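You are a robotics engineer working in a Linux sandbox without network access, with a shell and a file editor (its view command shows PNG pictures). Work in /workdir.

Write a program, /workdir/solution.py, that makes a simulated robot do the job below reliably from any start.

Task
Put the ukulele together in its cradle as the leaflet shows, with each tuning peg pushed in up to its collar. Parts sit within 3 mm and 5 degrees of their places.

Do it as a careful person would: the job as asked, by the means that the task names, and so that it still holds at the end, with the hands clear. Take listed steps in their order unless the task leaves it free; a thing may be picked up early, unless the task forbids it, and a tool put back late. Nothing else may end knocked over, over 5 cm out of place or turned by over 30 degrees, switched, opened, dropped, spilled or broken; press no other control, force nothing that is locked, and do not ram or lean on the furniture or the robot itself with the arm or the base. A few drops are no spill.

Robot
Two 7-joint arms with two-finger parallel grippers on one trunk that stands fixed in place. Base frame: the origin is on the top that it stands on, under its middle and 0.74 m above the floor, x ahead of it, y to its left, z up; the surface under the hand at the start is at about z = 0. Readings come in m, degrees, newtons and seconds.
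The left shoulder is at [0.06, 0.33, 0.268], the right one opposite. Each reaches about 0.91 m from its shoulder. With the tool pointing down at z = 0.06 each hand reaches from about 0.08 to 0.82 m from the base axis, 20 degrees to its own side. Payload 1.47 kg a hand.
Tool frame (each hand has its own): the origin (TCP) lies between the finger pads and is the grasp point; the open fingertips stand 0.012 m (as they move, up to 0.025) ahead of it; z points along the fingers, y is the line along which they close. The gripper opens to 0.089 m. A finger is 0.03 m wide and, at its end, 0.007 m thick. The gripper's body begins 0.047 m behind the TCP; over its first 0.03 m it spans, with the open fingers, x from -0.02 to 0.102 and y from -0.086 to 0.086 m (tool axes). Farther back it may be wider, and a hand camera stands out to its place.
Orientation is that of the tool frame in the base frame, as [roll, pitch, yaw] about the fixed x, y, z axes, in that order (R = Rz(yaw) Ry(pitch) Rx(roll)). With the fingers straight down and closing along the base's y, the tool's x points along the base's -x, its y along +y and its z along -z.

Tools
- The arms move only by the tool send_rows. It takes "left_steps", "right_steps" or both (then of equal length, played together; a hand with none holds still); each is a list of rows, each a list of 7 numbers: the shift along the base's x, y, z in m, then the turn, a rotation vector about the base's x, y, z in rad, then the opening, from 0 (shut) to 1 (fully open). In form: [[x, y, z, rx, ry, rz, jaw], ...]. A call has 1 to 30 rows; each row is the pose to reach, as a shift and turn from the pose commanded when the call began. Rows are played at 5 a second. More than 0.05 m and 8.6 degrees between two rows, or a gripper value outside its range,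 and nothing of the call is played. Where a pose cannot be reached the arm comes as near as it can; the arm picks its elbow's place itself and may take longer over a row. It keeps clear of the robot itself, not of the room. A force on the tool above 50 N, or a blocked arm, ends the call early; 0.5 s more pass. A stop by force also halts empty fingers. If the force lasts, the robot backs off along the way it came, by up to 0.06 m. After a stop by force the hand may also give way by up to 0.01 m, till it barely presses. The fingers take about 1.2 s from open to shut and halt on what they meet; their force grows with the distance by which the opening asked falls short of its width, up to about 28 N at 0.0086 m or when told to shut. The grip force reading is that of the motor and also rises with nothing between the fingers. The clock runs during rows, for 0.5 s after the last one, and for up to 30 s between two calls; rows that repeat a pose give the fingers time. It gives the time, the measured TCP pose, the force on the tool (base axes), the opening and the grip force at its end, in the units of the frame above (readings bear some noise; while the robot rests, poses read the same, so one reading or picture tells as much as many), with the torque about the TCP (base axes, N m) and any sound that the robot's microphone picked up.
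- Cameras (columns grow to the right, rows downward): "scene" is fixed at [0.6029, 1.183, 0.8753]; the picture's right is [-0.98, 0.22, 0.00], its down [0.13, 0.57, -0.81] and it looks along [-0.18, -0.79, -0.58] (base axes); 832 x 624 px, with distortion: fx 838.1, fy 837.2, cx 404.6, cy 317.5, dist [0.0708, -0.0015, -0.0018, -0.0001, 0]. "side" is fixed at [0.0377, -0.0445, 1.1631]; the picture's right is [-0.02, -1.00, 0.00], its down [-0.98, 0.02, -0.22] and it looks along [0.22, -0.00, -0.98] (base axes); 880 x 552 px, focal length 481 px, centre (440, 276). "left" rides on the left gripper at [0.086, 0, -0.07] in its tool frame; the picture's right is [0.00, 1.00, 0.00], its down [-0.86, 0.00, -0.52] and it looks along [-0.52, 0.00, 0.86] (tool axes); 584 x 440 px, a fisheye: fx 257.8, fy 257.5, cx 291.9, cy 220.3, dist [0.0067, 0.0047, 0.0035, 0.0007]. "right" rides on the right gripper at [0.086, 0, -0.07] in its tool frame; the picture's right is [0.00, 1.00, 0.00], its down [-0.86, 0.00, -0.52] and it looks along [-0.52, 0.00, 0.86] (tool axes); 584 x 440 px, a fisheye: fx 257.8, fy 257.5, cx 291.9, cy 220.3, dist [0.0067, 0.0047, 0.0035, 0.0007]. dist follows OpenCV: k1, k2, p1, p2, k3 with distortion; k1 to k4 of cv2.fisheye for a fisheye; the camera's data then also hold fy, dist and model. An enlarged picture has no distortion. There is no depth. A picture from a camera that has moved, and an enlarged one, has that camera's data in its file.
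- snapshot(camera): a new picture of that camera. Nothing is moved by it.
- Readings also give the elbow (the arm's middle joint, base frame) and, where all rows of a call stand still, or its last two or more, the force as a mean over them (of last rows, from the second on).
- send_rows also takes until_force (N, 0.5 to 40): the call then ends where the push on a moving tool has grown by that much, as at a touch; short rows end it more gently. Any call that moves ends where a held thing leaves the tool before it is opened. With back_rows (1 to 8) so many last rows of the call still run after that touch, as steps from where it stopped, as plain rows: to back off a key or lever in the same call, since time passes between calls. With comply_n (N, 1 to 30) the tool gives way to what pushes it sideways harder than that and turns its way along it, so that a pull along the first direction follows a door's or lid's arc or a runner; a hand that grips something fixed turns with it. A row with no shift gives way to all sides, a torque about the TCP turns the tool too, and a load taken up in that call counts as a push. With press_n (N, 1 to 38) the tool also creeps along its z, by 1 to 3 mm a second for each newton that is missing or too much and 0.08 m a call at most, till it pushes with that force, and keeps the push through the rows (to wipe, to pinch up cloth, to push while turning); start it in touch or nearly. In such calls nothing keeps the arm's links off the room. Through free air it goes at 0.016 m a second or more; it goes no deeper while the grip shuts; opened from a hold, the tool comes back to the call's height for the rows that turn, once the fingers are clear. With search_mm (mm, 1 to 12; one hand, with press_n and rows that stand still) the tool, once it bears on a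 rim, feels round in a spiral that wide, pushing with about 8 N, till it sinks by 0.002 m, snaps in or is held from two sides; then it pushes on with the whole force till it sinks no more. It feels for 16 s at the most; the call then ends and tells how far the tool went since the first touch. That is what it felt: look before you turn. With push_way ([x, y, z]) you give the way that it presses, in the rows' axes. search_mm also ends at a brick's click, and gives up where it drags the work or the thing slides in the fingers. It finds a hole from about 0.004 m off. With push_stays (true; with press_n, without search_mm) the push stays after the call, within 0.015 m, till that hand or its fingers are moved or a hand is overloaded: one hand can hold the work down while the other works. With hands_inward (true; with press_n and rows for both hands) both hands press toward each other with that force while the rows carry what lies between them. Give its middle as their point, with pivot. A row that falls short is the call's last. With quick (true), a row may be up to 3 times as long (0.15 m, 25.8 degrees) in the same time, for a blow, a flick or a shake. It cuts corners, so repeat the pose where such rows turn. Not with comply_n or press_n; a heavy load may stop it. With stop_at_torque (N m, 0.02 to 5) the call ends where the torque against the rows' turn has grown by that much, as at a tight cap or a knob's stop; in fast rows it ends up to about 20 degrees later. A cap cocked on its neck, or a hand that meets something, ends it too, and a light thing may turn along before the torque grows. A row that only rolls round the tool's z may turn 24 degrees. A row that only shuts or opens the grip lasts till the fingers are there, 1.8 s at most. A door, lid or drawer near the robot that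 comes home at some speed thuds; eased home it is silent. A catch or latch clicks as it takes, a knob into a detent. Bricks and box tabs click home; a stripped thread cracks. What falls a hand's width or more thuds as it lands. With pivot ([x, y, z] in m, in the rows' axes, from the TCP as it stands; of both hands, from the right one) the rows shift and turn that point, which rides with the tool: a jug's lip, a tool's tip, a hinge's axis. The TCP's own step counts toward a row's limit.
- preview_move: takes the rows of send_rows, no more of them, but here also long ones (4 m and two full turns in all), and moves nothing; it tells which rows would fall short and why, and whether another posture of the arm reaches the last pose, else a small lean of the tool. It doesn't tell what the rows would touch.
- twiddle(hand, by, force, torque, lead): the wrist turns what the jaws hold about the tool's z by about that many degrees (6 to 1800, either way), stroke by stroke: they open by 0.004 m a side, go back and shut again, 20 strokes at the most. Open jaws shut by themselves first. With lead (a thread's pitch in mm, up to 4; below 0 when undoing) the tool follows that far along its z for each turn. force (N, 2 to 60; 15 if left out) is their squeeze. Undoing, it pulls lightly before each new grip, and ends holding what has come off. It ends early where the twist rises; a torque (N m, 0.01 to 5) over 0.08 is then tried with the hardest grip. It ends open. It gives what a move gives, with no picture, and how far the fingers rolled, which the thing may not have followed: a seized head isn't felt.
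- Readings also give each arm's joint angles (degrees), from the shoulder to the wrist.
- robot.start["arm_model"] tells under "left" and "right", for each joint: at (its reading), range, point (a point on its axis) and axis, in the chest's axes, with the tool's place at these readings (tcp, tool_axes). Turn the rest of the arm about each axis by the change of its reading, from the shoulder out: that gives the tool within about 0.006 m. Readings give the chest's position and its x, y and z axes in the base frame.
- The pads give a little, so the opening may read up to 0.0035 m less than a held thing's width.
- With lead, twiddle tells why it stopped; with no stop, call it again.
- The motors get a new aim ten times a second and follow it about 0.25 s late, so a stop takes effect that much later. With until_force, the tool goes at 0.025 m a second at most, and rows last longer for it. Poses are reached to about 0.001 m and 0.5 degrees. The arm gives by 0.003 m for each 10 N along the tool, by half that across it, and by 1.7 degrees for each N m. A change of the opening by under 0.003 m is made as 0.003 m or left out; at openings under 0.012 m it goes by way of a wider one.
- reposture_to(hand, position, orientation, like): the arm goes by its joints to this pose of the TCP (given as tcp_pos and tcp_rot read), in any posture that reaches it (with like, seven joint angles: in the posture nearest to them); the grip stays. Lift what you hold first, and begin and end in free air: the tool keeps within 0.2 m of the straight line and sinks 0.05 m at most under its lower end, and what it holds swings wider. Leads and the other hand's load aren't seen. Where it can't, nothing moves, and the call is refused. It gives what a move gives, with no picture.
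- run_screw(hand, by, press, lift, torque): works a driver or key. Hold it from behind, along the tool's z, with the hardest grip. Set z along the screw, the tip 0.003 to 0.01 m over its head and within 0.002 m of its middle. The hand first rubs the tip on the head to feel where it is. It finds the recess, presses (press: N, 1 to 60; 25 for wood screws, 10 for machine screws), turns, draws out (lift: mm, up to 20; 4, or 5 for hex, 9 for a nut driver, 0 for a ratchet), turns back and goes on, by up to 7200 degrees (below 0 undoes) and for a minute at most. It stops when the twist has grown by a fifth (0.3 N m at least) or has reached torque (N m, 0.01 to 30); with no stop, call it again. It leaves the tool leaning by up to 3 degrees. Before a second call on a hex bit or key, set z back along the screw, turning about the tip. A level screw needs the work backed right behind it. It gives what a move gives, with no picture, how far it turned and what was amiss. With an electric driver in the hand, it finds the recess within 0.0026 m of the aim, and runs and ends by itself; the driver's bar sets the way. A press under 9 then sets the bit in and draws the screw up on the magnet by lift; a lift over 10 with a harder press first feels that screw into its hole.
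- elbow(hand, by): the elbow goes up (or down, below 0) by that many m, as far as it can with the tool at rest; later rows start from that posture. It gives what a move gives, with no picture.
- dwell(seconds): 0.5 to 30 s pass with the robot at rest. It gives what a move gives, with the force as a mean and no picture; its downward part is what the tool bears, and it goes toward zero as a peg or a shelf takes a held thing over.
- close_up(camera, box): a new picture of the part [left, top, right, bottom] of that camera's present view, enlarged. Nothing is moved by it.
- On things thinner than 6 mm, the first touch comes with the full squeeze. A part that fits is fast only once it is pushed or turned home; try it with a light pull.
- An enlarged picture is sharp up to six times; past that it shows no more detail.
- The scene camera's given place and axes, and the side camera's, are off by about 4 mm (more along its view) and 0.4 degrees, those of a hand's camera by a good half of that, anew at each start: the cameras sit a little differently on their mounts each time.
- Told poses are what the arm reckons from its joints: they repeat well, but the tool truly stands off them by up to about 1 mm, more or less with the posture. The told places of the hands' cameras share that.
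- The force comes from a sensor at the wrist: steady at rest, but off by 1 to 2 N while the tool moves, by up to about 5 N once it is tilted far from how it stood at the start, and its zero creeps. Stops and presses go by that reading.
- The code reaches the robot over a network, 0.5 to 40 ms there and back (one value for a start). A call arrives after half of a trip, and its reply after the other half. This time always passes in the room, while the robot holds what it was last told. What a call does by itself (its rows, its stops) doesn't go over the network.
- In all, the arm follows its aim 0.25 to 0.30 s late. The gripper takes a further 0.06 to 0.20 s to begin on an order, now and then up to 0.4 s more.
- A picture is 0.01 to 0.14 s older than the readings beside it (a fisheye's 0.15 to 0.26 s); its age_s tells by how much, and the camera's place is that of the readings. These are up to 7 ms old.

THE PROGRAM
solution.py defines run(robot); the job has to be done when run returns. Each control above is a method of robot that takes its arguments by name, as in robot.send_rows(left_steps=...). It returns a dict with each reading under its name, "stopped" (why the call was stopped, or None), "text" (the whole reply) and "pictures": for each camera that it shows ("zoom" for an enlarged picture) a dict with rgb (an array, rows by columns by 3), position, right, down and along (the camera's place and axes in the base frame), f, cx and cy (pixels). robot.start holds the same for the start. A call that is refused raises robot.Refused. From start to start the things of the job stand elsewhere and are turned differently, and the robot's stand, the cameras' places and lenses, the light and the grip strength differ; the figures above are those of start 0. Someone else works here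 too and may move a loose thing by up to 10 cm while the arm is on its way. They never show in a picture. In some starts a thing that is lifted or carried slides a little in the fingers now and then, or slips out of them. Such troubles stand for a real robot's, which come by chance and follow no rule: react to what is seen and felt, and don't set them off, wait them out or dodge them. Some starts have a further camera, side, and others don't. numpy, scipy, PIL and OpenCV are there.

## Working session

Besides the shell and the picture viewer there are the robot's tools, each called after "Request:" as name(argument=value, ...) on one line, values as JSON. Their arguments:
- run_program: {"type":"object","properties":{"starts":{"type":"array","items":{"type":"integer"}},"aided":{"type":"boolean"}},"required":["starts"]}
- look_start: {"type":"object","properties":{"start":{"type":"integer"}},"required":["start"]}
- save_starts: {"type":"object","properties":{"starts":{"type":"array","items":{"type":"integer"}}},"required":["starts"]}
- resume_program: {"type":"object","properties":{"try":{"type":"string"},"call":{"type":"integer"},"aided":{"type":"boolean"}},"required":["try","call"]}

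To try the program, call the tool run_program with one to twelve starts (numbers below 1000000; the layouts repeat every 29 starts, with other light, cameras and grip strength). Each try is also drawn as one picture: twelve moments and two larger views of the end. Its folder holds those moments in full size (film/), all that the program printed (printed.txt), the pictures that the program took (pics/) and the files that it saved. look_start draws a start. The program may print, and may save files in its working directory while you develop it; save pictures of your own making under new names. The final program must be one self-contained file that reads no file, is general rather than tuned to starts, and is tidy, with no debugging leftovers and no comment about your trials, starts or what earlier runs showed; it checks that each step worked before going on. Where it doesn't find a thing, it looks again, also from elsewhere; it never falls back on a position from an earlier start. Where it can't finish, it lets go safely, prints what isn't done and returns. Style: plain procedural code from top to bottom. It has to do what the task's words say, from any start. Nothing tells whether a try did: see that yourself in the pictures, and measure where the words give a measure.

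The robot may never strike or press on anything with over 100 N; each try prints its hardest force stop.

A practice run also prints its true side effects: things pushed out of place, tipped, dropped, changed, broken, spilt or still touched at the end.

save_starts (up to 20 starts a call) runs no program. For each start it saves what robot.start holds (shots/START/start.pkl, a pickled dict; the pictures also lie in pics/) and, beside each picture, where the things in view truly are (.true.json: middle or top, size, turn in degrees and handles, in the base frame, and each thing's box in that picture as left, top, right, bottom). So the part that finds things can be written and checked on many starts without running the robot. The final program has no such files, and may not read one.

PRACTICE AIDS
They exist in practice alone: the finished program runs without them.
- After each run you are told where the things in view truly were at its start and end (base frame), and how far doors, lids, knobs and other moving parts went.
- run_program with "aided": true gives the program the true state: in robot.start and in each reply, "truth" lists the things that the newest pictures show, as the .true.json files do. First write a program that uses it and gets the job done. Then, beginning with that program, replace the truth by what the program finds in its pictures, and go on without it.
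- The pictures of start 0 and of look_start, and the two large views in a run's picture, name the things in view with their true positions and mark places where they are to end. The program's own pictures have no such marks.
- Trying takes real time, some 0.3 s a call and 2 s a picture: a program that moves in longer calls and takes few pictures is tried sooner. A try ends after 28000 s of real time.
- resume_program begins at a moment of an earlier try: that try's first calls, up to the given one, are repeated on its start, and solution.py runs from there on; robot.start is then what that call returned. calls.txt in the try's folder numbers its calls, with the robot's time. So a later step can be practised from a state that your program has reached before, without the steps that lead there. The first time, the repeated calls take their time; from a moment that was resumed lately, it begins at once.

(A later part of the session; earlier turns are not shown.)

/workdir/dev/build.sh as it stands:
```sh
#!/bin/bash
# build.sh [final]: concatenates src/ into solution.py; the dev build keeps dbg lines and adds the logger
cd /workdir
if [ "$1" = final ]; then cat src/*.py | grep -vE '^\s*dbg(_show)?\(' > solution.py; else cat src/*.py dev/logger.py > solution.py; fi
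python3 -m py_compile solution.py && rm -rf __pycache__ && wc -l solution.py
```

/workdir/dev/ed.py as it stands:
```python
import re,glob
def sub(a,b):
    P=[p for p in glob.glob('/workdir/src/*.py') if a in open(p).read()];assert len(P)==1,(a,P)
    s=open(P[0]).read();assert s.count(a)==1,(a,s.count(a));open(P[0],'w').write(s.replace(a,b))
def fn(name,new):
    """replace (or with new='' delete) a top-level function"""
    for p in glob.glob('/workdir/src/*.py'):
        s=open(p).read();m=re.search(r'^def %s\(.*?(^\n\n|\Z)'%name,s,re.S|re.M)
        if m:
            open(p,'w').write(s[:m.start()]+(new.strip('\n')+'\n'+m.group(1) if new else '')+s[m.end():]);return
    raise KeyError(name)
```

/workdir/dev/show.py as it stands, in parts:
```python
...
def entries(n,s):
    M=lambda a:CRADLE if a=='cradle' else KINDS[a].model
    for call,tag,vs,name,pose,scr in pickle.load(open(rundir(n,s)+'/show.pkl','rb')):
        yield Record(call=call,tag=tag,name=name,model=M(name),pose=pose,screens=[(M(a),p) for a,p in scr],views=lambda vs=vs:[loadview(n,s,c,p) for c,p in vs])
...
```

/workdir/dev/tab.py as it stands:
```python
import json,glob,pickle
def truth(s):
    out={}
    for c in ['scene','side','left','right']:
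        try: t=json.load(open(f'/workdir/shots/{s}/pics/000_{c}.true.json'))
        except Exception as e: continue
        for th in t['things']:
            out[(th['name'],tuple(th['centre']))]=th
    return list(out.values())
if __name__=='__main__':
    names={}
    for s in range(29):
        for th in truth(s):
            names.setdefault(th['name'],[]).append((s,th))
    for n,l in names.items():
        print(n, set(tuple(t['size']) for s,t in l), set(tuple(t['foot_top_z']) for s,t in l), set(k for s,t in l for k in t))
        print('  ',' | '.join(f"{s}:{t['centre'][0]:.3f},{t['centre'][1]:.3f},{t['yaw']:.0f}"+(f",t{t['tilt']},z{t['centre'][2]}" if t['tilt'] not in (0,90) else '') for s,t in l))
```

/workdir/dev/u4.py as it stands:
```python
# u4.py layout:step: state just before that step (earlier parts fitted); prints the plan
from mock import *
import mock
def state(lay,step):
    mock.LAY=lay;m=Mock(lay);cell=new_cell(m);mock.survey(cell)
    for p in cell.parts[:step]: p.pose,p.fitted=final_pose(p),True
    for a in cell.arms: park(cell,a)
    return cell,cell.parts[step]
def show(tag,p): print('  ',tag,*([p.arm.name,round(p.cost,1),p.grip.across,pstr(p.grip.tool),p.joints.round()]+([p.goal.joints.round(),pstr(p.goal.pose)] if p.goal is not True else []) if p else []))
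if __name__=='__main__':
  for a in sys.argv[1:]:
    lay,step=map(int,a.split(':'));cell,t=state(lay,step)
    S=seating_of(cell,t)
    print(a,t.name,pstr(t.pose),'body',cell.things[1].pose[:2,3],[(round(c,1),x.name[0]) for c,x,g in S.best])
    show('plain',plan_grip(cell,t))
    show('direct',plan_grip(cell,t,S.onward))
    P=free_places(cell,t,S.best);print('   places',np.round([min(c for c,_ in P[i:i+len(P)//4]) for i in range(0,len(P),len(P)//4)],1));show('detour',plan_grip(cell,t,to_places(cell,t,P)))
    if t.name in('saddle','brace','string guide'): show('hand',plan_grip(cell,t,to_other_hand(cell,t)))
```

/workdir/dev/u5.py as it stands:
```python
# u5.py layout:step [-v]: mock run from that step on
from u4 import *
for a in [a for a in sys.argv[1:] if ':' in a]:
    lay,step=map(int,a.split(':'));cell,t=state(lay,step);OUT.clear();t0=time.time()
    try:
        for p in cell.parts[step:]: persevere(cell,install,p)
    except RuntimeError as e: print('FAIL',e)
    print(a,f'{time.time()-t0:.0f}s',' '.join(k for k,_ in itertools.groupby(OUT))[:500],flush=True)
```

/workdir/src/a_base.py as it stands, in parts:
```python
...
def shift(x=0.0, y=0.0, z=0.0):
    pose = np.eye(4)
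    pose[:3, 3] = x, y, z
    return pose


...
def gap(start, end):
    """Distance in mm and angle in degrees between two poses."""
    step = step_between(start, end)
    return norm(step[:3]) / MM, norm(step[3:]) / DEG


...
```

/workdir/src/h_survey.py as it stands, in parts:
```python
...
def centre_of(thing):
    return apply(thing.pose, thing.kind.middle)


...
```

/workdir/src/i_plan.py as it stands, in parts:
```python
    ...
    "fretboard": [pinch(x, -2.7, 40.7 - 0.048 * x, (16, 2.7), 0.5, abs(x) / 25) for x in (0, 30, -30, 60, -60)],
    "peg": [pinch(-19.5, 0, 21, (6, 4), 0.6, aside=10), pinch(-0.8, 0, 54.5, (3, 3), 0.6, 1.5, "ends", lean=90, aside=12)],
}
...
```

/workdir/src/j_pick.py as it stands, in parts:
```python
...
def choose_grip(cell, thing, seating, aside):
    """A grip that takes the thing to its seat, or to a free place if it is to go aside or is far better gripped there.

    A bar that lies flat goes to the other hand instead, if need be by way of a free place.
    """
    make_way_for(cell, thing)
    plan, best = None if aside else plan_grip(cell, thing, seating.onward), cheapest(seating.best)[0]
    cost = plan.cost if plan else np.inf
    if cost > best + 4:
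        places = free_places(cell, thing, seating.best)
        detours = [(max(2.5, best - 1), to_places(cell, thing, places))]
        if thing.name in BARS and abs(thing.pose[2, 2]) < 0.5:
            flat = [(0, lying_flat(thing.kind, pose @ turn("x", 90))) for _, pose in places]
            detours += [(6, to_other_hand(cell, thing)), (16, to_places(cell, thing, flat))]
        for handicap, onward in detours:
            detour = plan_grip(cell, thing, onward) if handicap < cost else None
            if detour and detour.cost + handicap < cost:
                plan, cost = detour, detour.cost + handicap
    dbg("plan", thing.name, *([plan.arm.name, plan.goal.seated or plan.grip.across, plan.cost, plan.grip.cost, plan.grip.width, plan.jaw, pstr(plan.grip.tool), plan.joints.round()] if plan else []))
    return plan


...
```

```bash
cd /workdir/dev; python - <<'E'
from tab import truth
for l in 1,9,22,27,0,13: print(l,[(t['centre'],t['tilt']) for t in truth(l) if 'peg' in t['name']])
E
python u4.py 9:10 1:8 | cut -c1-220
```

```text
1 [([0.266, -0.382, 0.02], 90), ([0.344, -0.382, 0.02], 90), ([0.264, -0.438, 0.02], 90), ([0.344, -0.438, 0.02], 90)]
9 [([0.314, -0.332, 0.02], 90), ([0.385, -0.346, 0.015], 89), ([0.314, -0.388, 0.02], 90), ([0.394, -0.388, 0.02], 90)]
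22 [([0.27, -0.383, 0.02], 90), ([0.344, -0.382, 0.02], 90), ([0.271, -0.424, 0.012], 81), ([0.337, -0.421, 0.011], 93)]
27 [([0.321, -0.346, 0.012], 81), ([0.394, -0.332, 0.02], 90), ([0.314, -0.388, 0.02], 90), ([0.394, -0.388, 0.02], 90)]
0 [([0.317, -0.348, 0.011], 93), ([0.394, -0.332, 0.02], 90), ([0.314, -0.389, 0.02], 90), ([0.394, -0.388, 0.02], 90)]
13 [([0.314, -0.332, 0.02], 90), ([0.391, -0.352, 0.011], 93), ([0.314, -0.388, 0.02], 90), ([0.394, -0.388, 0.02], 90)]
9:10 peg [314.76, -388.0, 20.0][0.0, 0.0, 0.0] body [0.32 0.18] [(np.float64(2.9), 'l'), (np.float64(3.1), 'r')]
   plain right 2.4 sides [-14.45, -0.0, 18.85][180.0, 15.0, -0.0] [-12.  -8.   1. 161.  -4.  42.  -8.]
   direct right 9.4 sides [-19.28, 0.0, 20.14][180.0, -15.0, 180.0] [-46. -12.  37. 162.   6.  43. 164.] [ 32.  -9.  -4. 162. -29.  16.  56.] [348.05, -156.55, 48.85][0.0, 0.0, -180.0]
   places [0.6 1.5 1.6 3.2]
   detour left 6.0 ends [-0.8, -3.02, 19.62][-180.0, -15.0, -90.0] [ 69.  66.   1.  50.   6.  50. -24.] [  67.   24.    7.  120.   10.   47. -144.] [159.62, -120.66, 5.7][0.0, 0.0, -120.0]
1:8 peg [266.76, -381.96, 20.0][0.0, 0.0, 3.0] body [0.27 0.13] [(np.float64(6.7), 'l')]
   plain right 2.8 sides [-14.45, -0.0, 18.85][180.0, 15.0, -0.0] [-16. -18.   5. 170.  -4.  43. -12.]
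   direct
   places [1.  1.1 2.  2.6]
   detour left 7.1 ends [-0.8, -3.02, 19.62][-180.0, -15.0, -90.0] [ 72.  59.   2.  64.   3.  43. -16.] [  -4.   12.    1.  140.   20.   38. -140.] [440.66, 319.62, 5.7][0.0, 0.0, -30.0]
```

```bash
cd /workdir/dev; grep -E "stance|plan peg|TROUBLE|RESULT peg" ../runs/023_start124/dbg.txt | cut -c1-170 | sed 's/\.0\b//g' | head -40; python u5.py 1:8 -v | grep -E "stance|plan" | cut -c1-170 | sed 's/\.0\b//g' | head -14
```

```text
[311] TROUBLE the rosette slipped out of the fingers @ install/lower_in/glide/send/take_readings
[526] plan peg right True 11.43 0.25 21 30 [-19.28 0 20.14][180 -15 180] [-61 -19 40 167 10 43 148]
[538] plan peg right True 10.97 0.25 21 30 [-19.28 0 20.14][180 -15 180] [-57 -19 35 168 9 42 148]
[552] stance left 7.49 [25.32 11.46 11.02][-157.93 42.82 105.41] [48 17 7 122 79 34 84]
[588] stance right 3.3 [11.5 -4.2 15.66][-180 15 -90] [54 -47 2 169 -8 70 -32]
[595] stance left 2.37 [13.63 -0 15.58][164 0 -90] [42 38 23 82 0 70 -28]
[624] RESULT peg -0 [0 0.49 -0.35 -2.48 0.04 0.1]
[629] plan peg left ends 8.45 2.64 54.5 63.5 [-0.8 -2.55 21.4][-180 -15 -90] [72 60 2 60 4 47 -20]
[645] plan peg left ends 8.01 2.64 54.5 63.5 [-0.8 -2.55 21.4][-180 -15 -90] [74 61 -2 59 6 49 -20]
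[661] plan peg left ends 4.16 1.92 54.5 63.5 [-0.8 2 19.6][-180 0 -90] [4 8 -3 147 1 24 -120]
[670] plan peg left True 10.57 1.25 21 30 [-18.23 -0 24.07][180 15 -0] [7 10 -4 141 -9 40 -20]
[679] plan peg left True 9.74 1.25 21 30 [-18.23 -0 24.07][180 15 -0] [-2 10 5 141 -10 40 -20]
[694] stance right 8.32 [26.71 -14.04 8.11][-120 0 0] [-48 -4 19 153 51 78 -64]
[729] stance left 4.96 [26.71 -14.04 8.11][-120 0 0] [120 46 -59 133 -38 -61 -40]
[738] stance right 2.68 [15 0 16.21][180 0 -0] [16 -33 1 163 1 50 16]
[778] RESULT peg -0.88 [0.88 1.18 -0.01 -0.74 -0.54 -0.45]
[782] plan peg right True 7.97 0.25 21 30 [-24.5 0 20.93][180 0 180] [-53 -20 48 168 33 31 144]
[797] plan peg right True 7.69 0.25 21 30 [-24.5 0 20.93][180 0 180] [-49 -20 46 169 31 29 148]
[811] stance left 3.65 [11.5 -8.11 14.04][-180 30 -90] [112 12 -34 131 54 15 120]
[848] stance right 1.54 [15 0 16.21][180 0 -0] [28 -21 -6 154 -3 47 24]
[852] stance left 2.12 [11.5 -8.11 14.04][-180 30 -90] [113 12 -35 131 54 15 120]
[874] RESULT peg -0.14 [0.14 -1.66 -0.26 -1.36 -0.44 0.52]
[881] plan peg right ends 7.53 1.61 54.5 63.5 [-0.8 3 18.85][180 0 90] [-27 -7 7 162 11 28 -120]
[890] plan peg right ends 7.04 1.61 54.5 63.5 [-0.8 3 18.85][180 0 90] [-24 -9 7 165 -11 23 -96]
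[904] plan peg right True 5.65 0.25 21 30 [-24.5 0 20.93][180 0 180] [-15 15 -5 134 29 41 -44]
[913] plan peg right True 5.18 0.71 21 30 [-19.5 0 22.93][180 0 180] [-19 13 6 138 -2 32 -4]
[927] stance left 3.76 [11.5 -8.11 14.04][-180 30 -90] [69 16 8 125 24 10 144]
[970] stance right 1.55 [15 -0 16.21][180 0 -0] [18 -24 -3 156 -2 47 16]
[974] stance left 1.78 [11.5 -8.11 14.04][-180 30 -90] [70 16 8 125 24 10 144]
[1000] RESULT peg 0.17 [-0.17 -0.44 -0.4 0.5 -0.41 0.25]
[1035] TROUBLE no arm can look there @ install/vantage
plan peg left ends 7.13 2.04 54.5 63.5 [-0.8, -3.02, 19.62][-180, -15, -90] [72, 59, 2, 64, 3, 43, -16]
plan peg left ends 6.73 2.04 54.5 63.5 [-0.8, -3.02, 19.62][-180, -15, -90] [72, 59, 2, 64, 3, 43, -16]
plan peg left True 9.07 0.75 21 30 [-18.58, -0, 22.76][180, 15, -0] [8, 12, -5, 139, -8, 44, -20]
plan peg left True 8.67 0.75 21 30 [-18.58, -0, 22.76][180, 15, -0] [8, 12, -5, 139, -8, 44, -20]
stance right 8.66 [27.41, -14.04, 8.11][-120, 0, 0] [-8, -8, -13, 158, 56, 72, -60]
stance left 2.46 [15, -8.11, 14.04][150, 0, -180] [33, 12, 43, 136, 1, 6, 72]
stance right 5.05 [20.73, -8.11, 13.5][-150, 16, -0] [-2, -17, 4, 153, 36, 64, -16]
plan peg left ends 6.58 2.21 54.5 63.5 [-0.8, 2.28, 20.1][-180, -15, -90] [63, 66, 8, 49, -1, 51, -24]
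plan peg left ends 6.18 2.21 54.5 63.5 [-0.8, 2.28, 20.1][-180, -15, -90] [63, 66, 8, 49, -1, 51, -24]
plan peg left True 8.66 0.75 21 30 [-18.58, -0, 22.76][180, 15, -0] [0, 24, 4, 119, -1, 52, 4]
plan peg left True 8.26 0.75 21 30 [-18.58, -0, 22.76][180, 15, -0] [0, 24, 4, 119, -1, 52, 4]
stance right 7.54 [27.41, -14.04, 8.11][-120, 0, 0] [-57, -5, 28, 153, 52, 79, -64]
stance left 4.14 [15, -11.46, 11.46][-135, 0, 0] [52, 21, 17, 134, -36, -19, -76]
stance right 2.89 [15, 0, 16.21][180, 0, -0] [15, -33, 1, 163, 1, 50, 16]
```

```bash
cd /workdir/dev; cat > e1.py <<'E'
from ed import *
sub("detours = [(max(2.5, best - 1),","detours = [(max(3.5, best - 1),")
sub('(3, 3), 0.6, 1.5, "ends", lean=90, aside=12)','(3, 3), 0.6, 2, "ends", lean=90, aside=12)')
E
python e1.py; ./build.sh; cat > u7.py <<'E'
import sys;sys.argv.append('-v')
import mock,show
from u4 import *
cell,t=state(2,9)
G=dict(vars(mock))
for f in sorted(glob.glob('/workdir/src/[e-z]*.py')): exec(compile(open(f).read(),f,'exec'),G)
E=[e for e in show.entries(23,118) if e.name=='peg' and e.tag in('part','review')]
print([(e.call,e.tag) for e in E][:9],[(e.call,e.tag) for e in E][-6:])
e=E[5];V=e.views();peg=cell.parts[8];peg.pose=e.pose
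G['circle_over']=lambda *a:V;G['picture']=lambda cell,arm,*a:V[arm is cell.arms[0]]
t0=time.time();G['examine'](cell,[peg]);print(time.time()-t0)
G['sight_seat'](cell,cell.arms,peg)
G['dbg']=lambda *a:None
G['squeeze'](cell,cell.arms[0],peg,7,25)
G['dbg']=dbg
S=[e for e in show.entries(23,118) if e.name=='saddle' and e.tag=='locate'][0];V=S.views();s=cell.parts[5];s.pose=shift(.02)@S.pose;s.strayed=True;s.fitted=False
cell.parts[1].pose=shift(1,1,1)
G['find_again'](cell,s);print(gap(s.pose,S.pose))
cell.misses+=[('saddle',centre_of(s))]*3;s.strayed=True;G['find'](cell,[s],V)
E
python u7.py 2>&1 | tail -30 | cut -c1-200
```

```text
2215 solution.py
Traceback (most recent call last):
  File "/workdir/dev/u7.py", line 7, in <module>
    E=[e for e in show.entries(23,118) if e.name=='peg' and e.tag in('part','review')]
                  ^^^^^^^^^^^^
AttributeError: 'function' object has no attribute 'entries'
```

```bash
cd /workdir/dev; sed -i 's/^from u4 import \*/from u4 import *\nimport show/' u7.py; python u7.py 2>&1 | tail -30 | cut -c1-200
```

```text
[(542, 'part'), (553, 'part'), (556, 'part'), (569, 'part'), (580, 'part'), (584, 'part'), (621, 'part'), (652, 'part'), (662, 'part')] [(902, 'part'), (905, 'part'), (917, 'part'), (927, 'part'), (93
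neck 0.78 [4.08, -0.11, -0.99, -0.06, 0.03, 0.61]
sight 2 (np.float64(0.843051889551368), np.float64(0.8525220209354867)) host [0.31, -0.05, -0.31, -0.04, -0.09, -0.05] part [-4.07, 0.17, 0.98, 0.05, -0.03, -0.62]
examined peg False 10.86 [-10.84, 0.59, -0.8, -0.1, -1.05, -2.18]
1.7611064910888672
neck 0.78 [4.13, -0.24, -1.18, -0.15, -0.12, 0.43]
sight 2 (np.float64(0.8494899032859551), np.float64(0.8523789979644592)) host [-0.0, 0.04, 0.0, -0.03, -0.02, -0.02] part [-0.46, -0.06, 0.33, 0.04, 0.05, -0.01]
still there? 0.73 (np.float64(20.09250594954139), np.float64(0.23437106402262198))
(np.float64(0.18898166438806369), np.float64(0.23437106402262198))
found saddle [(0.41, [346.0, -21.0, 14.0]), (0.15, [329.0, -21.0, -0.0])]
resting [0.74]
closer 0.74 0.42 [346.55, -21.61, 22.66][1.97, 0.19, -0.71]
```

```bash
cd /workdir; rm -rf tmp/src_024; cp -r src tmp/src_024
```

```text
(no output)
```

Request:
run_program(starts=[146,172,154,161,159,167,149,151,150,171,170,165])

```text
start 146: the program did not end by itself; ended at 0 s after 0 calls; force stops 0; side effects: none; picture: runs/024_start146/film.png
truly, at the start (base frame, m): spruce brace middle [0.12, -0.221, 0.008], turned -90.0 degrees; ukulele neck middle [0.425, -0.147, 0.03], turned -90.0 degrees; spruce soundboard middle [0.327, 0.442, 0.02], turned -2.0 degrees; rosette ring middle [0.287, -0.27, 0.006], turned -9.0 degrees; ukulele bridge middle [0.429, -0.336, 0.005], turned -97.0 degrees; fretboard middle [0.43, 0.159, 0.017], turned -90.0 degrees; white saddle middle [0.149, 0.121, 0.002], turned -71.0 degrees; black string guide middle [0.161, -0.364, 0.008], turned -43.0 degrees; tuning peg middle [0.266, -0.382, 0.02], turned -87.0 degrees; tuning peg middle [0.344, -0.382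, 0.02], turned -90.0 degrees; tuning peg middle [0.264, -0.438, 0.02], turned -90.0 degrees; tuning peg middle [0.344, -0.438, 0.02], turned -90.0 degrees; leaflet middle [0.601, -0.002, 0.133], turned -94.0 degrees; ukulele body middle [0.27, 0.13, 0.034], turned -90.0 degrees
truly, at the end (base frame, m): spruce brace middle [0.12, -0.221, 0.008], turned -90.0 degrees; ukulele neck middle [0.425, -0.147, 0.03], turned -90.0 degrees; spruce soundboard middle [0.327, 0.442, 0.02], turned -2.0 degrees; rosette ring middle [0.287, -0.27, 0.006], turned -9.0 degrees; ukulele bridge middle [0.429, -0.336, 0.005], turned -97.0 degrees; fretboard middle [0.43, 0.159, 0.017], turned -90.0 degrees; white saddle middle [0.149, 0.121, 0.002], turned -71.0 degrees; black string guide middle [0.161, -0.364, 0.008], turned -43.0 degrees; tuning peg middle [0.266, -0.382, 0.02], turned -87.0 degrees; tuning peg middle [0.344, -0.382, 0.02], turned -90.0 degrees; tuning peg middle [0.264, -0.438, 0.02], turned -90.0 degrees; tuning peg middle [0.344, -0.438, 0.02], turned -90.0 degrees; leaflet middle [0.601, -0.002, 0.133], turned -94.0 degrees; ukulele body middle [0.27, 0.13, 0.034], turned -90.0 degrees

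start 172: the program ran to its end; ended at 3085 s after 1741 calls; force stops 0; side effects: none; picture: runs/024_start172/film.png
truly, at the start (base frame, m): spruce brace middle [0.024, -0.16, 0.008], turned -173.0 degrees; ukulele neck middle [0.475, -0.097, 0.03], turned -90.0 degrees; spruce soundboard middle [0.375, 0.475, 0.022], turned 73.0 degrees; rosette ring middle [0.353, -0.23, 0.006], turned -1.0 degrees; ukulele bridge middle [0.406, -0.037, 0.005], turned 12.0 degrees; fretboard middle [0.48, 0.209, 0.017], turned -90.0 degrees; white saddle middle [0.367, 0.012, 0.002], turned 166.0 degrees; black string guide middle [0.153, 0.019, 0.008], turned -23.0 degrees; tuning peg middle [0.321, -0.346, 0.012], turned -92.0 degrees; tuning peg middle [0.394, -0.332, 0.02], turned -90.0 degrees; tuning peg middle [0.314, -0.388, 0.02], turned -90.0 degrees; tuning peg middle [0.394, -0.388, 0.02], turned -90.0 degrees; leaflet middle [0.62, 0.049, 0.133], turned -90.0 degrees; ukulele body middle [0.32, 0.18, 0.034], turned -90.0 degrees
truly, at the end (base frame, m): spruce brace middle [0.32, 0.201, 0.052], turned 91.0 degrees; ukulele neck middle [0.32, -0.076, 0.044], turned -90.0 degrees; spruce soundboard middle [0.321, 0.181, 0.062], turned -89.0 degrees; rosette ring middle [0.292, 0.138, 0.069], turned -35.0 degrees; ukulele bridge middle [0.32, 0.233, 0.068], turned 91.0 degrees; fretboard middle [0.32, -0.01, 0.066], turned -90.0 degrees; white saddle middle [0.337, 0.191, 0.065], turned 121.0 degrees; black string guide middle [0.319, -0.116, 0.065], turned -90.0 degrees; tuning peg middle [0.349, -0.201, 0.048], turned 90.0 degrees; tuning peg middle [0.349, -0.156, 0.048], turned 90.0 degrees; tuning peg middle [0.291, -0.201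, 0.048], turned -90.0 degrees; tuning peg middle [0.292, -0.156, 0.048], turned -90.0 degrees
solution.py:1691: UserWarning: Gimbal lock detected. Setting third angle to zero since it is not possible to uniquely determine all angles.
  plan = choose_grip(cell, thing, seating, aside)
Stopped, because the rosette is nowhere to be seen. Not fitted: rosette, saddle

start 154: the program ran to its end; ended at 2022 s after 1220 calls; force stops 0; side effects: none; picture: runs/024_start154/film.png
truly, at the start (base frame, m): spruce brace middle [0.178, -0.196, 0.008], turned -46.0 degrees; ukulele neck middle [0.475, -0.097, 0.03], turned -90.0 degrees; spruce soundboard middle [0.409, 0.475, 0.022], turned 82.0 degrees; rosette ring middle [0.474, -0.423, 0.006], turned 9.0 degrees; ukulele bridge middle [0.589, -0.279, 0.005], turned -83.0 degrees; fretboard middle [0.484, 0.201, 0.017], turned -91.0 degrees; white saddle middle [0.197, 0.15, 0.008], turned 80.0 degrees; black string guide middle [0.359, 0.018, 0.014], turned -87.0 degrees; tuning peg middle [0.314, -0.332, 0.02], turned -90.0 degrees; tuning peg middle [0.385, -0.346, 0.015], turned -91.0 degrees; tuning peg middle [0.314, -0.388, 0.02], turned -90.0 degrees; tuning peg middle [0.394, -0.388, 0.02], turned -90.0 degrees; leaflet middle [0.644, 0.075, 0.133], turned -96.0 degrees; ukulele body middle [0.32, 0.18, 0.034], turned -90.0 degrees
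truly, at the end (base frame, m): spruce brace middle [0.32, 0.201, 0.052], turned -90.0 degrees; ukulele neck middle [0.319, -0.075, 0.044], turned -91.0 degrees; spruce soundboard middle [0.32, 0.182, 0.062], turned -90.0 degrees; rosette ring middle [0.32, 0.137, 0.061], turned -75.0 degrees; ukulele bridge middle [0.32, 0.234, 0.068], turned -90.0 degrees; fretboard middle [0.319, -0.009, 0.066], turned -90.0 degrees; white saddle middle [0.32, 0.235, 0.074], turned 90.0 degrees; black string guide middle [0.319, -0.115, 0.065], turned 89.0 degrees; tuning peg middle [0.347, -0.155, 0.048], turned 90.0 degrees; tuning peg middle [0.289, -0.2, 0.048], turned -91.0 degrees; tuning peg middle [0.289, -0.155, 0.048], turned -91.0 degrees; tuning peg middle [0.346, -0.2, 0.048], turned 90.0 degrees
The ukulele is assembled.

start 161: the program did not end by itself; ended at 0 s after 0 calls; force stops 0; side effects: none; picture: runs/024_start161/film.png
truly, at the start (base frame, m): spruce brace middle [0.168, -0.439, 0.008], turned -24.0 degrees; ukulele neck middle [0.475, -0.097, 0.03], turned -90.0 degrees; spruce soundboard middle [0.272, 0.491, 0.021], turned 48.0 degrees; rosette ring middle [0.28, -0.236, 0.006], turned -143.0 degrees; ukulele bridge middle [0.158, -0.211, 0.005], turned 159.0 degrees; fretboard middle [0.48, 0.209, 0.017], turned -90.0 degrees; white saddle middle [0.08, 0.095, 0.008], turned 69.0 degrees; black string guide middle [0.356, 0.025, 0.015], turned 99.0 degrees; tuning peg middle [0.314, -0.332, 0.02], turned -90.0 degrees; tuning peg middle [0.388, -0.35, 0.011], turned -91.0 degrees; tuning peg middle [0.314, -0.388, 0.02], turned -90.0 degrees; tuning peg middle [0.394, -0.388, 0.02], turned -90.0 degrees; leaflet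 middle [0.649, 0.071, 0.133], turned -88.0 degrees; ukulele body middle [0.32, 0.18, 0.034], turned -90.0 degrees
truly, at the end (base frame, m): spruce brace middle [0.168, -0.439, 0.008], turned -24.0 degrees; ukulele neck middle [0.475, -0.097, 0.03], turned -90.0 degrees; spruce soundboard middle [0.272, 0.491, 0.021], turned 48.0 degrees; rosette ring middle [0.28, -0.236, 0.006], turned -143.0 degrees; ukulele bridge middle [0.158, -0.211, 0.005], turned 159.0 degrees; fretboard middle [0.48, 0.209, 0.017], turned -90.0 degrees; white saddle middle [0.08, 0.095, 0.008], turned 69.0 degrees; black string guide middle [0.356, 0.025, 0.015], turned 99.0 degrees; tuning peg middle [0.314, -0.332, 0.02], turned -90.0 degrees; tuning peg middle [0.388, -0.35, 0.011], turned -91.0 degrees; tuning peg middle [0.314, -0.388, 0.02], turned -90.0 degrees; tuning peg middle [0.394, -0.388, 0.02], turned -90.0 degrees; leaflet middle [0.649, 0.071, 0.133], turned -88.0 degrees; ukulele body middle [0.32, 0.18, 0.034], turned -90.0 degrees

start 159: the program ran to its end; ended at 2515 s after 1559 calls; force stops 0; side effects: none; picture: runs/024_start159/film.png
truly, at the start (base frame, m): spruce brace middle [0.13, -0.103, 0.008], turned -40.0 degrees; ukulele neck middle [0.475, -0.097, 0.03], turned -90.0 degrees; spruce soundboard middle [0.327, 0.538, 0.017], turned 139.0 degrees; rosette ring middle [0.195, -0.287, 0.006], turned 117.0 degrees; ukulele bridge middle [0.394, -0.187, 0.005], turned -169.0 degrees; fretboard middle [0.48, 0.209, 0.017], turned -90.0 degrees; white saddle middle [0.206, 0.102, 0.012], turned -69.0 degrees; black string guide middle [0.16, 0.019, 0.008], turned 58.0 degrees; tuning peg middle [0.314, -0.332, 0.02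], turned -90.0 degrees; tuning peg middle [0.394, -0.332, 0.02], turned -90.0 degrees; tuning peg middle [0.314, -0.388, 0.02], turned -90.0 degrees; tuning peg middle [0.386, -0.372, 0.011], turned -91.0 degrees; leaflet middle [0.65, -0.016, 0.133], turned -94.0 degrees; ukulele body middle [0.32, 0.18, 0.034], turned -90.0 degrees
truly, at the end (base frame, m): spruce brace middle [0.32, 0.201, 0.052], turned -90.0 degrees; ukulele neck middle [0.319, -0.076, 0.044], turned -90.0 degrees; spruce soundboard middle [0.32, 0.181, 0.062], turned -90.0 degrees; rosette ring middle [0.32, 0.136, 0.061], turned -141.0 degrees; ukulele bridge middle [0.319, 0.233, 0.068], turned -90.0 degrees; fretboard middle [0.32, -0.01, 0.066], turned -90.0 degrees; white saddle middle [0.319, 0.234, 0.074], turned 90.0 degrees; black string guide middle [0.32, -0.116, 0.065], turned -90.0 degrees; tuning peg middle [0.291, -0.156, 0.048], turned -91.0 degrees; tuning peg middle [0.291, -0.201, 0.048], turned -90.0 degrees; tuning peg middle [0.348, -0.156, 0.048], turned 91.0 degrees; tuning peg middle [0.348, -0.201, 0.048], turned 90.0 degrees
The ukulele is assembled.

start 167: the program ran to its end; ended at 3051 s after 1814 calls; force stops 0; side effects: none; picture: runs/024_start167/film.png
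truly, at the start (base frame, m): spruce brace middle [0.238, -0.255, 0.008], turned 14.0 degrees; ukulele neck middle [0.425, -0.147, 0.03], turned -90.0 degrees; spruce soundboard middle [0.348, 0.468, 0.018], turned -14.0 degrees; rosette ring middle [0.304, -0.557, 0.006], turned -16.0 degrees; ukulele bridge middle [0.322, -0.176, 0.005], turned 104.0 degrees; fretboard middle [0.43, 0.159, 0.017], turned -90.0 degrees; white saddle middle [0.272, -0.06, 0.016], turned -149.0 degrees; black string guide middle [0.11, -0.25, 0.008], turned 49.0 degrees; tuning peg middle [0.27, -0.383, 0.02], turned -86.0 degrees; tuning peg middle [0.344, -0.382, 0.02], turned -90.0 degrees; tuning peg middle [0.271, -0.424, 0.012], turned -94.0 degrees; tuning peg middle [0.337, -0.421, 0.011], turned -87.0 degrees; leaflet middle [0.592, 0.055, 0.133], turned -90.0 degrees; ukulele body middle [0.27, 0.13, 0.034], turned -90.0 degrees
truly, at the end (base frame, m): spruce brace middle [0.27, 0.15, 0.052], turned -90.0 degrees; ukulele neck middle [0.27, -0.127, 0.044], turned -90.0 degrees; spruce soundboard middle [0.27, 0.131, 0.062], turned -90.0 degrees; rosette ring middle [0.271, 0.076, 0.069], turned -94.0 degrees; ukulele bridge middle [0.27, 0.183, 0.068], turned 90.0 degrees; fretboard middle [0.269, -0.061, 0.066], turned -90.0 degrees; white saddle middle [0.27, 0.183, 0.074], turned -90.0 degrees; black string guide middle [0.271, -0.167, 0.065], turned -91.0 degrees; tuning peg middle [0.241, -0.207, 0.048], turned -90.0 degrees; tuning peg middle [0.241, -0.253, 0.048], turned -90.0 degrees; tuning peg middle [0.271, -0.424, 0.012], turned -94.0 degrees; tuning peg middle [0.299, -0.207, 0.048], turned 90.0 degrees
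Stopped, because the peg is nowhere to be seen. Not fitted: peg

start 149: the program did not end by itself; ended at 1029 s after 558 calls; force stops 0; side effects: none; picture: runs/024_start149/film.png
truly, at the start (base frame, m): spruce brace middle [0.33, -0.467, 0.008], turned 104.0 degrees; ukulele neck middle [0.475, -0.097, 0.03], turned -90.0 degrees; spruce soundboard middle [0.406, 0.456, 0.022], turned -12.0 degrees; rosette ring middle [0.26, -0.173, 0.006], turned -168.0 degrees; ukulele bridge middle [0.133, 0.093, 0.005], turned 141.0 degrees; fretboard middle [0.48, 0.209, 0.017], turned -90.0 degrees; white saddle middle [0.06, -0.216, 0.008], turned -144.0 degrees; black string guide middle [0.124, -0.112, 0.008], turned -35.0 degrees; tuning peg middle [0.314, -0.332, 0.02], turned -90.0 degrees; tuning peg middle [0.394, -0.332, 0.02], turned -90.0 degrees; tuning peg middle [0.314, -0.388, 0.02], turned -90.0 degrees; tuning peg middle [0.394, -0.388, 0.02], turned -90.0 degrees; leaflet middle [0.635, 0.081, 0.133], turned -87.0 degrees; ukulele body middle [0.32, 0.18, 0.034], turned -90.0 degrees
truly, at the end (base frame, m): spruce brace middle [0.321, 0.2, 0.052], turned -90.0 degrees; ukulele neck middle [0.319, -0.077, 0.044], turned -90.0 degrees; spruce soundboard middle [0.321, 0.18, 0.062], turned -90.0 degrees; rosette ring middle [0.321, 0.136, 0.061], turned -97.0 degrees; ukulele bridge middle [0.321, 0.233, 0.068], turned 90.0 degrees; fretboard middle [0.48, 0.209, 0.017], turned -90.0 degrees; white saddle middle [0.261, -0.04, 0.002], turned -169.0 degrees; black string guide middle [0.124, -0.112, 0.008], turned -35.0 degrees; tuning peg middle [0.314, -0.332, 0.02], turned -90.0 degrees; tuning peg middle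 [0.394, -0.332, 0.02], turned -90.0 degrees; tuning peg middle [0.314, -0.388, 0.02], turned -90.0 degrees; tuning peg middle [0.394, -0.388, 0.02], turned -90.0 degrees; ukulele body middle [0.321, 0.18, 0.034], turned -90.0 degrees; leaflet middle [0.635, 0.081, 0.133], turned -87.0 degrees

start 151: the program did not end by itself; ended at 422 s after 221 calls; force stops 0; side effects: none; picture: runs/024_start151/film.png
truly, at the start (base frame, m): spruce brace middle [0.32, -0.22, 0.008], turned 47.0 degrees; ukulele neck middle [0.425, -0.147, 0.03], turned -90.0 degrees; spruce soundboard middle [0.3, 0.442, 0.02], turned 16.0 degrees; rosette ring middle [0.53, -0.354, 0.006], turned 14.0 degrees; ukulele bridge middle [0.02, -0.096, 0.005], turned 177.0 degrees; fretboard middle [0.43, 0.159, 0.017], turned -90.0 degrees; white saddle middle [0.105, 0.115, 0.008], turned 177.0 degrees; black string guide middle [0.016, -0.201, 0.008], turned -75.0 degrees; tuning peg middle [0.264, -0.382, 0.02], turned -90.0 degrees; tuning peg middle [0.342, -0.382, 0.02], turned -92.0 degrees; tuning peg middle [0.264, -0.438, 0.02], turned -90.0 degrees; tuning peg middle [0.342, -0.426, 0.015], turned -83.0 degrees; leaflet middle [0.596, 0.025, 0.133], turned -85.0 degrees; ukulele body middle [0.27, 0.13, 0.034], turned -90.0 degrees
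truly, at the end (base frame, m): spruce brace middle [0.312, -0.23, 0.005], turned 48.0 degrees; ukulele neck middle [0.425, -0.147, 0.03], turned -90.0 degrees; spruce soundboard middle [0.3, 0.442, 0.02], turned 16.0 degrees; rosette ring middle [0.53, -0.354, 0.006], turned 14.0 degrees; ukulele bridge middle [0.02, -0.096, 0.005], turned 177.0 degrees; fretboard middle [0.43, 0.159, 0.017], turned -90.0 degrees; white saddle middle [0.105, 0.115, 0.008], turned 177.0 degrees; black string guide middle [0.016, -0.201, 0.008], turned -75.0 degrees; tuning peg middle [0.264, -0.382, 0.02], turned -90.0 degrees; tuning peg middle [0.342, -0.382, 0.02], turned -92.0 degrees; tuning peg middle [0.264, -0.438, 0.02], turned -90.0 degrees; tuning peg middle [0.342, -0.426, 0.015], turned -83.0 degrees; ukulele body middle [0.27, 0.13, 0.034], turned -90.0 degrees; leaflet middle [0.596, 0.025, 0.133], turned -85.0 degrees

start 150: the program ran to its end; ended at 1270 s after 686 calls; force stops 0; side effects: none; picture: runs/024_start150/film.png
truly, at the start (base frame, m): spruce brace middle [0.173, -0.293, 0.008], turned -6.0 degrees; ukulele neck middle [0.479, -0.209, 0.025], turned -90.0 degrees; spruce soundboard middle [0.405, 0.465, 0.022], turned 160.0 degrees; rosette ring middle [0.302, -0.219, 0.006], turned 175.0 degrees; ukulele bridge middle [0.464, 0.034, 0.005], turned -69.0 degrees; fretboard middle [0.48, 0.209, 0.017], turned -90.0 degrees; white saddle middle [0.113, 0.107, 0.008], turned -42.0 degrees; black string guide middle [0.143, 0.051, 0.008], turned -64.0 degrees; tuning peg middle [0.314, -0.332, 0.02], turned -90.0 degrees; tuning peg middle [0.394, -0.332, 0.02], turned -90.0 degrees; tuning peg middle [0.322, -0.388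, 0.02], turned -94.0 degrees; tuning peg middle [0.394, -0.388, 0.02], turned -90.0 degrees; ukulele body middle [0.32, 0.18, 0.034], turned -90.0 degrees; leaflet middle [0.646, -0.024, 0.133], turned -88.0 degrees
truly, at the end (base frame, m): spruce brace middle [0.164, -0.382, 0.008], turned -6.0 degrees; ukulele neck middle [0.479, -0.209, 0.025], turned -90.0 degrees; spruce soundboard middle [0.405, 0.465, 0.022], turned 160.0 degrees; rosette ring middle [0.302, -0.219, 0.006], turned 175.0 degrees; ukulele bridge middle [0.464, 0.034, 0.005], turned -69.0 degrees; fretboard middle [0.48, 0.209, 0.017], turned -90.0 degrees; white saddle middle [0.113, 0.107, 0.008], turned -42.0 degrees; black string guide middle [0.143, 0.051, 0.008], turned -64.0 degrees; tuning peg middle [0.314, -0.332, 0.02], turned -90.0 degrees; tuning peg middle [0.394, -0.332, 0.02], turned -90.0 degrees; tuning peg middle [0.322, -0.388, 0.02], turned -94.0 degrees; tuning peg middle [0.394, -0.388, 0.02], turned -90.0 degrees
Stopped, because there is no grip on the brace. Not fitted: brace, neck, soundboard, rosette, bridge, saddle, string guide, fretboard, peg, peg, peg, peg

start 171: the program ran to its end; ended at 2922 s after 1846 calls; force stops 0; side effects: none; picture: runs/024_start171/film.png
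truly, at the start (base frame, m): spruce brace middle [0.179, -0.479, 0.008], turned -81.0 degrees; ukulele neck middle [0.499, -0.216, 0.028], turned -93.0 degrees; spruce soundboard middle [0.354, 0.428, 0.021], turned -103.0 degrees; rosette ring middle [0.176, -0.327, 0.006], turned -51.0 degrees; ukulele bridge middle [0.166, -0.207, 0.005], turned 35.0 degrees; fretboard middle [0.477, 0.157, 0.017], turned -88.0 degrees; white saddle middle [0.348, -0.217, 0.008], turned 69.0 degrees; black string guide middle [0.4, -0.115, 0.008], turned -152.0 degrees; tuning peg middle [0.314, -0.382, 0.02], turned -90.0 degrees; tuning peg middle [0.389, -0.393, 0.015], turned -90.0 degrees; tuning peg middle [0.314, -0.423, 0.014], turned -92.0 degrees; tuning peg middle [0.394, -0.438, 0.02], turned -90.0 degrees; ukulele body middle [0.32, 0.13, 0.034], turned -90.0 degrees; leaflet middle [0.66, -0.035, 0.133], turned -89.0 degrees
truly, at the end (base frame, m): spruce brace middle [0.32, 0.148, 0.052], turned -90.0 degrees; ukulele neck middle [0.319, -0.129, 0.044], turned -91.0 degrees; spruce soundboard middle [0.32, 0.129, 0.062], turned -90.0 degrees; rosette ring middle [0.319, 0.084, 0.061], turned 153.0 degrees; ukulele bridge middle [0.32, 0.181, 0.068], turned 90.0 degrees; fretboard middle [0.32, -0.062, 0.066], turned -91.0 degrees; white saddle middle [0.32, 0.18, 0.074], turned -90.0 degrees; black string guide middle [0.319, -0.168, 0.065], turned 89.0 degrees; tuning peg middle [0.346, -0.254, 0.048], turned 89.0 degrees; tuning peg middle [0.347, -0.209, 0.048], turned 89.0 degrees; tuning peg middle [0.289, -0.209, 0.048], turned -91.0 degrees; tuning peg middle [0.289, -0.254, 0.048], turned -91.0 degrees
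The ukulele is assembled.

start 170: the program ran to its end; ended at 2398 s after 1448 calls; force stops 0; side effects: none; picture: runs/024_start170/film.png
truly, at the start (base frame, m): spruce brace middle [0.414, -0.528, 0.008], turned -134.0 degrees; ukulele neck middle [0.425, -0.147, 0.03], turned -90.0 degrees; spruce soundboard middle [0.346, 0.427, 0.02], turned -18.0 degrees; rosette ring middle [0.533, -0.333, 0.006], turned 13.0 degrees; ukulele bridge middle [0.24, -0.228, 0.005], turned 45.0 degrees; fretboard middle [0.428, 0.155, 0.017], turned -92.0 degrees; white saddle middle [0.358, -0.092, 0.008], turned -151.0 degrees; black string guide middle [0.359, -0.164, 0.008], turned -148.0 degrees; tuning peg middle [0.264, -0.382, 0.02], turned -90.0 degrees; tuning peg middle [0.341, -0.382, 0.02], turned -91.0 degrees; tuning peg middle [0.264, -0.438, 0.02], turned -90.0 degrees; tuning peg middle [0.34, -0.422, 0.011], turned -93.0 degrees; leaflet middle [0.571, 0.009, 0.133], turned -90.0 degrees; ukulele body middle [0.27, 0.13, 0.034], turned -90.0 degrees
truly, at the end (base frame, m): spruce brace middle [0.27, 0.151, 0.052], turned 90.0 degrees; ukulele neck middle [0.269, -0.126, 0.044], turned -90.0 degrees; spruce soundboard middle [0.27, 0.13, 0.062], turned -90.0 degrees; rosette ring middle [0.27, 0.086, 0.061], turned -126.0 degrees; ukulele bridge middle [0.27, 0.182, 0.068], turned -90.0 degrees; fretboard middle [0.269, -0.06, 0.066], turned -90.0 degrees; white saddle middle [0.27, 0.182, 0.074], turned -90.0 degrees; black string guide middle [0.269, -0.166, 0.065], turned 90.0 degrees; tuning peg middle [0.297, -0.251, 0.048], turned 90.0 degrees; tuning peg middle [0.24, -0.206, 0.048], turned -90.0 degrees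; tuning peg middle [0.297, -0.206, 0.048], turned 90.0 degrees; tuning peg middle [0.24, -0.251, 0.048], turned -90.0 degrees
The ukulele is assembled.

start 165: the program ran to its end; ended at 3540 s after 1975 calls; force stops 0; side effects: none; picture: runs/024_start165/film.png
truly, at the start (base frame, m): spruce brace middle [0.295, -0.19, 0.008], turned 71.0 degrees; ukulele neck middle [0.245, -0.036, 0.019], turned 175.0 degrees; spruce soundboard middle [0.37, 0.416, 0.022], turned 28.0 degrees; rosette ring middle [0.49, -0.372, 0.006], turned 100.0 degrees; ukulele bridge middle [0.451, -0.042, 0.005], turned -124.0 degrees; fretboard middle [0.43, 0.159, 0.017], turned -90.0 degrees; white saddle middle [0.3, -0.293, 0.008], turned -3.0 degrees; black string guide middle [0.011, -0.088, 0.008], turned 118.0 degrees; tuning peg middle [0.264, -0.382, 0.02], turned -90.0 degrees; tuning peg middle [0.347, -0.402, 0.011], turned -90.0 degrees; tuning peg middle [0.264, -0.438, 0.02], turned -90.0 degrees; tuning peg middle [0.344, -0.438, 0.02], turned -90.0 degrees; leaflet middle [0.613, -0.002, 0.133], turned -90.0 degrees; ukulele body middle [0.27, 0.13, 0.034], turned -90.0 degrees
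truly, at the end (base frame, m): spruce brace middle [0.269, 0.149, 0.052], turned 90.0 degrees; ukulele neck middle [0.269, -0.128, 0.044], turned -90.0 degrees; spruce soundboard middle [0.27, 0.129, 0.062], turned -90.0 degrees; rosette ring middle [0.268, 0.079, 0.061], turned 19.0 degrees; ukulele bridge middle [0.27, 0.181, 0.068], turned 90.0 degrees; fretboard middle [0.27, -0.062, 0.066], turned -90.0 degrees; white saddle middle [0.27, 0.181, 0.074], turned -90.0 degrees; black string guide middle [0.272, -0.167, 0.065], turned -90.0 degrees; tuning peg middle [0.241, -0.253, 0.048], turned -90.0 degrees; tuning peg middle [0.241, -0.207, 0.048], turned -90.0 degrees; tuning peg middle [0.298, -0.253, 0.048], turned 90.0 degrees; tuning peg middle [0.298, -0.208, 0.048], turned 90.0 degrees
Stopped, because the rosette is nowhere to be seen. Not fitted: rosette, string guide
```

```bash
cd /workdir/runs; for s in 146 161 149 151; do echo "-- $s"; ls -la --time-style=full-iso 024_start$s | awk '{print $5,$7,$9}' | cut -c1-60 | tr '\n' ';'; echo; tail -c 400 024_start$s/printed.txt; tail -2 024_start$s/calls.txt | cut -c1-200; done; free -m; nproc; cat /sys/fs/cgroup/memory.max /sys/fs/cgroup/memory.events 2>/dev/null; cat ../dev/logger.py
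```

```text
-- 146
  ;4096 21:45:52.506894772 .;4096 21:45:19.434893377 ..;4096 21:45:52.474894771 film;741671 00:00:00.000000000 film.png;4096 21:45:04.914892765 pics;0 21:45:04.706892756 printed.txt;111875 21:45:04.356020784 solution.py;
-- 161
  ;4096 21:45:48.366894597 .;4096 21:45:19.434893377 ..;4096 21:45:48.314894595 film;830246 00:00:00.000000000 film.png;4096 21:45:06.159295764 pics;0 21:45:05.870892805 printed.txt;111875 21:45:05.546049225 solution.py;
-- 149
  ;4096 22:13:02.086963505 .;4096 21:45:19.434893377 ..;11931 00:00:00.000000000 calls.txt;4096 22:13:00.730963448 film;1371632 00:00:00.000000000 film.png;12288 22:12:27.401233951 pics;0 21:45:06.962892851 printed.txt;111875 21:45:06.539632936 solution.py;
557 1020.9 s close_up
558 1028.9 s reposture_to
-- 151
  ;4096 21:58:18.250926226 .;4096 21:45:19.434893377 ..;4557 00:00:00.000000000 calls.txt;4096 21:58:17.606926199 film;1282197 00:00:00.000000000 film.png;4096 21:57:58.622070652 pics;0 21:44:53.230892272 printed.txt;111875 21:44:52.891241444 solution.py;
217 421.8 s send_rows
218 421.8 s close_up
               total        used        free      shared  buff/cache   available
Mem:            3984         368        3569          13         279        3616
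Swap:              0           0           0
2


# development wrapper
import pickle as _pk, time as _time, traceback as _tb
_LOG, _TXT, _SHOW = [], [], []


def _fmt(x):
    if isinstance(x, (np.ndarray, float, np.floating)) or (isinstance(x, tuple) and x and isinstance(x[0], (float, np.floating))):
        return str(np.round(x, 2).tolist()).replace(', ', ' ')
    return str(x)


def dbg(*a):
    _TXT.append('[%d] ' % (len(_LOG) - 1) + ' '.join(map(_fmt, a)))


def dbg_show(tag, views, model, pose, screens):
    names = {id(k.model): n for n, k in KINDS.items()}; names[id(CRADLE)] = 'cradle'
    _SHOW.append((len(_LOG) - 1, tag, [(v.call, v.pose.copy()) for v in views], names[id(model)], pose, [(names[id(m)], p) for m, p in screens if id(m) in names]))


def pstr(T):
    return _fmt(T[:3, 3] / MM) + _fmt(Rotation.from_matrix(T[:3, :3]).as_euler('xyz', degrees=True))


_picture = picture


def picture(*a, **k):
    v = _picture(*a, **k); v.call = len(_LOG) - 1
    return v


class _Proxy:
    def __init__(self, robot):
        self._r = robot; self.start = robot.start; self.Refused = robot.Refused
        _LOG.append(('start', {}, {k: v for k, v in robot.start.items() if k != 'pictures'}))

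    def __getattr__(self, name):
        def call(**kw):
            try:
                r = getattr(self._r, name)(**kw)
            except self._r.Refused as e:
                _LOG.append((name, kw, {'refused': str(e)})); dbg('REFUSED', name, e); raise
            _LOG.append((name, kw, {k: v for k, v in r.items() if k != 'pictures'}))
            if name != 'close_up':
                for l in r['text'].split('\n'):
                    if not l.startswith(('clock:', 'left_', 'right_', 'chest ', 'left joints', 'right joints', 'head pan', 'stops so far', 'hardest press')): dbg('SAYS', l.split('; the commanded')[0].replace('the force on the tool changed by as much as was asked','touch')[:170])
            return r
        return call


_run = run


def run(robot):
    t0 = _time.time(); c0 = _time.process_time()
    try:
        _run(_Proxy(robot))
    except Exception:
        dbg(_tb.format_exc()); raise
    finally:
        dbg('real', _time.time() - t0, 'cpu', _time.process_time() - c0)
        _pk.dump(_LOG, open('log.pkl', 'wb')); _pk.dump(_SHOW, open('show.pkl', 'wb')); open('dbg.txt', 'w').write('\n'.join(_TXT) + '\n')tail: cannot open '024_start146/calls.txt' for reading: No such file or directory
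tail: cannot open '024_start161/calls.txt' for reading: No such file or directory
```

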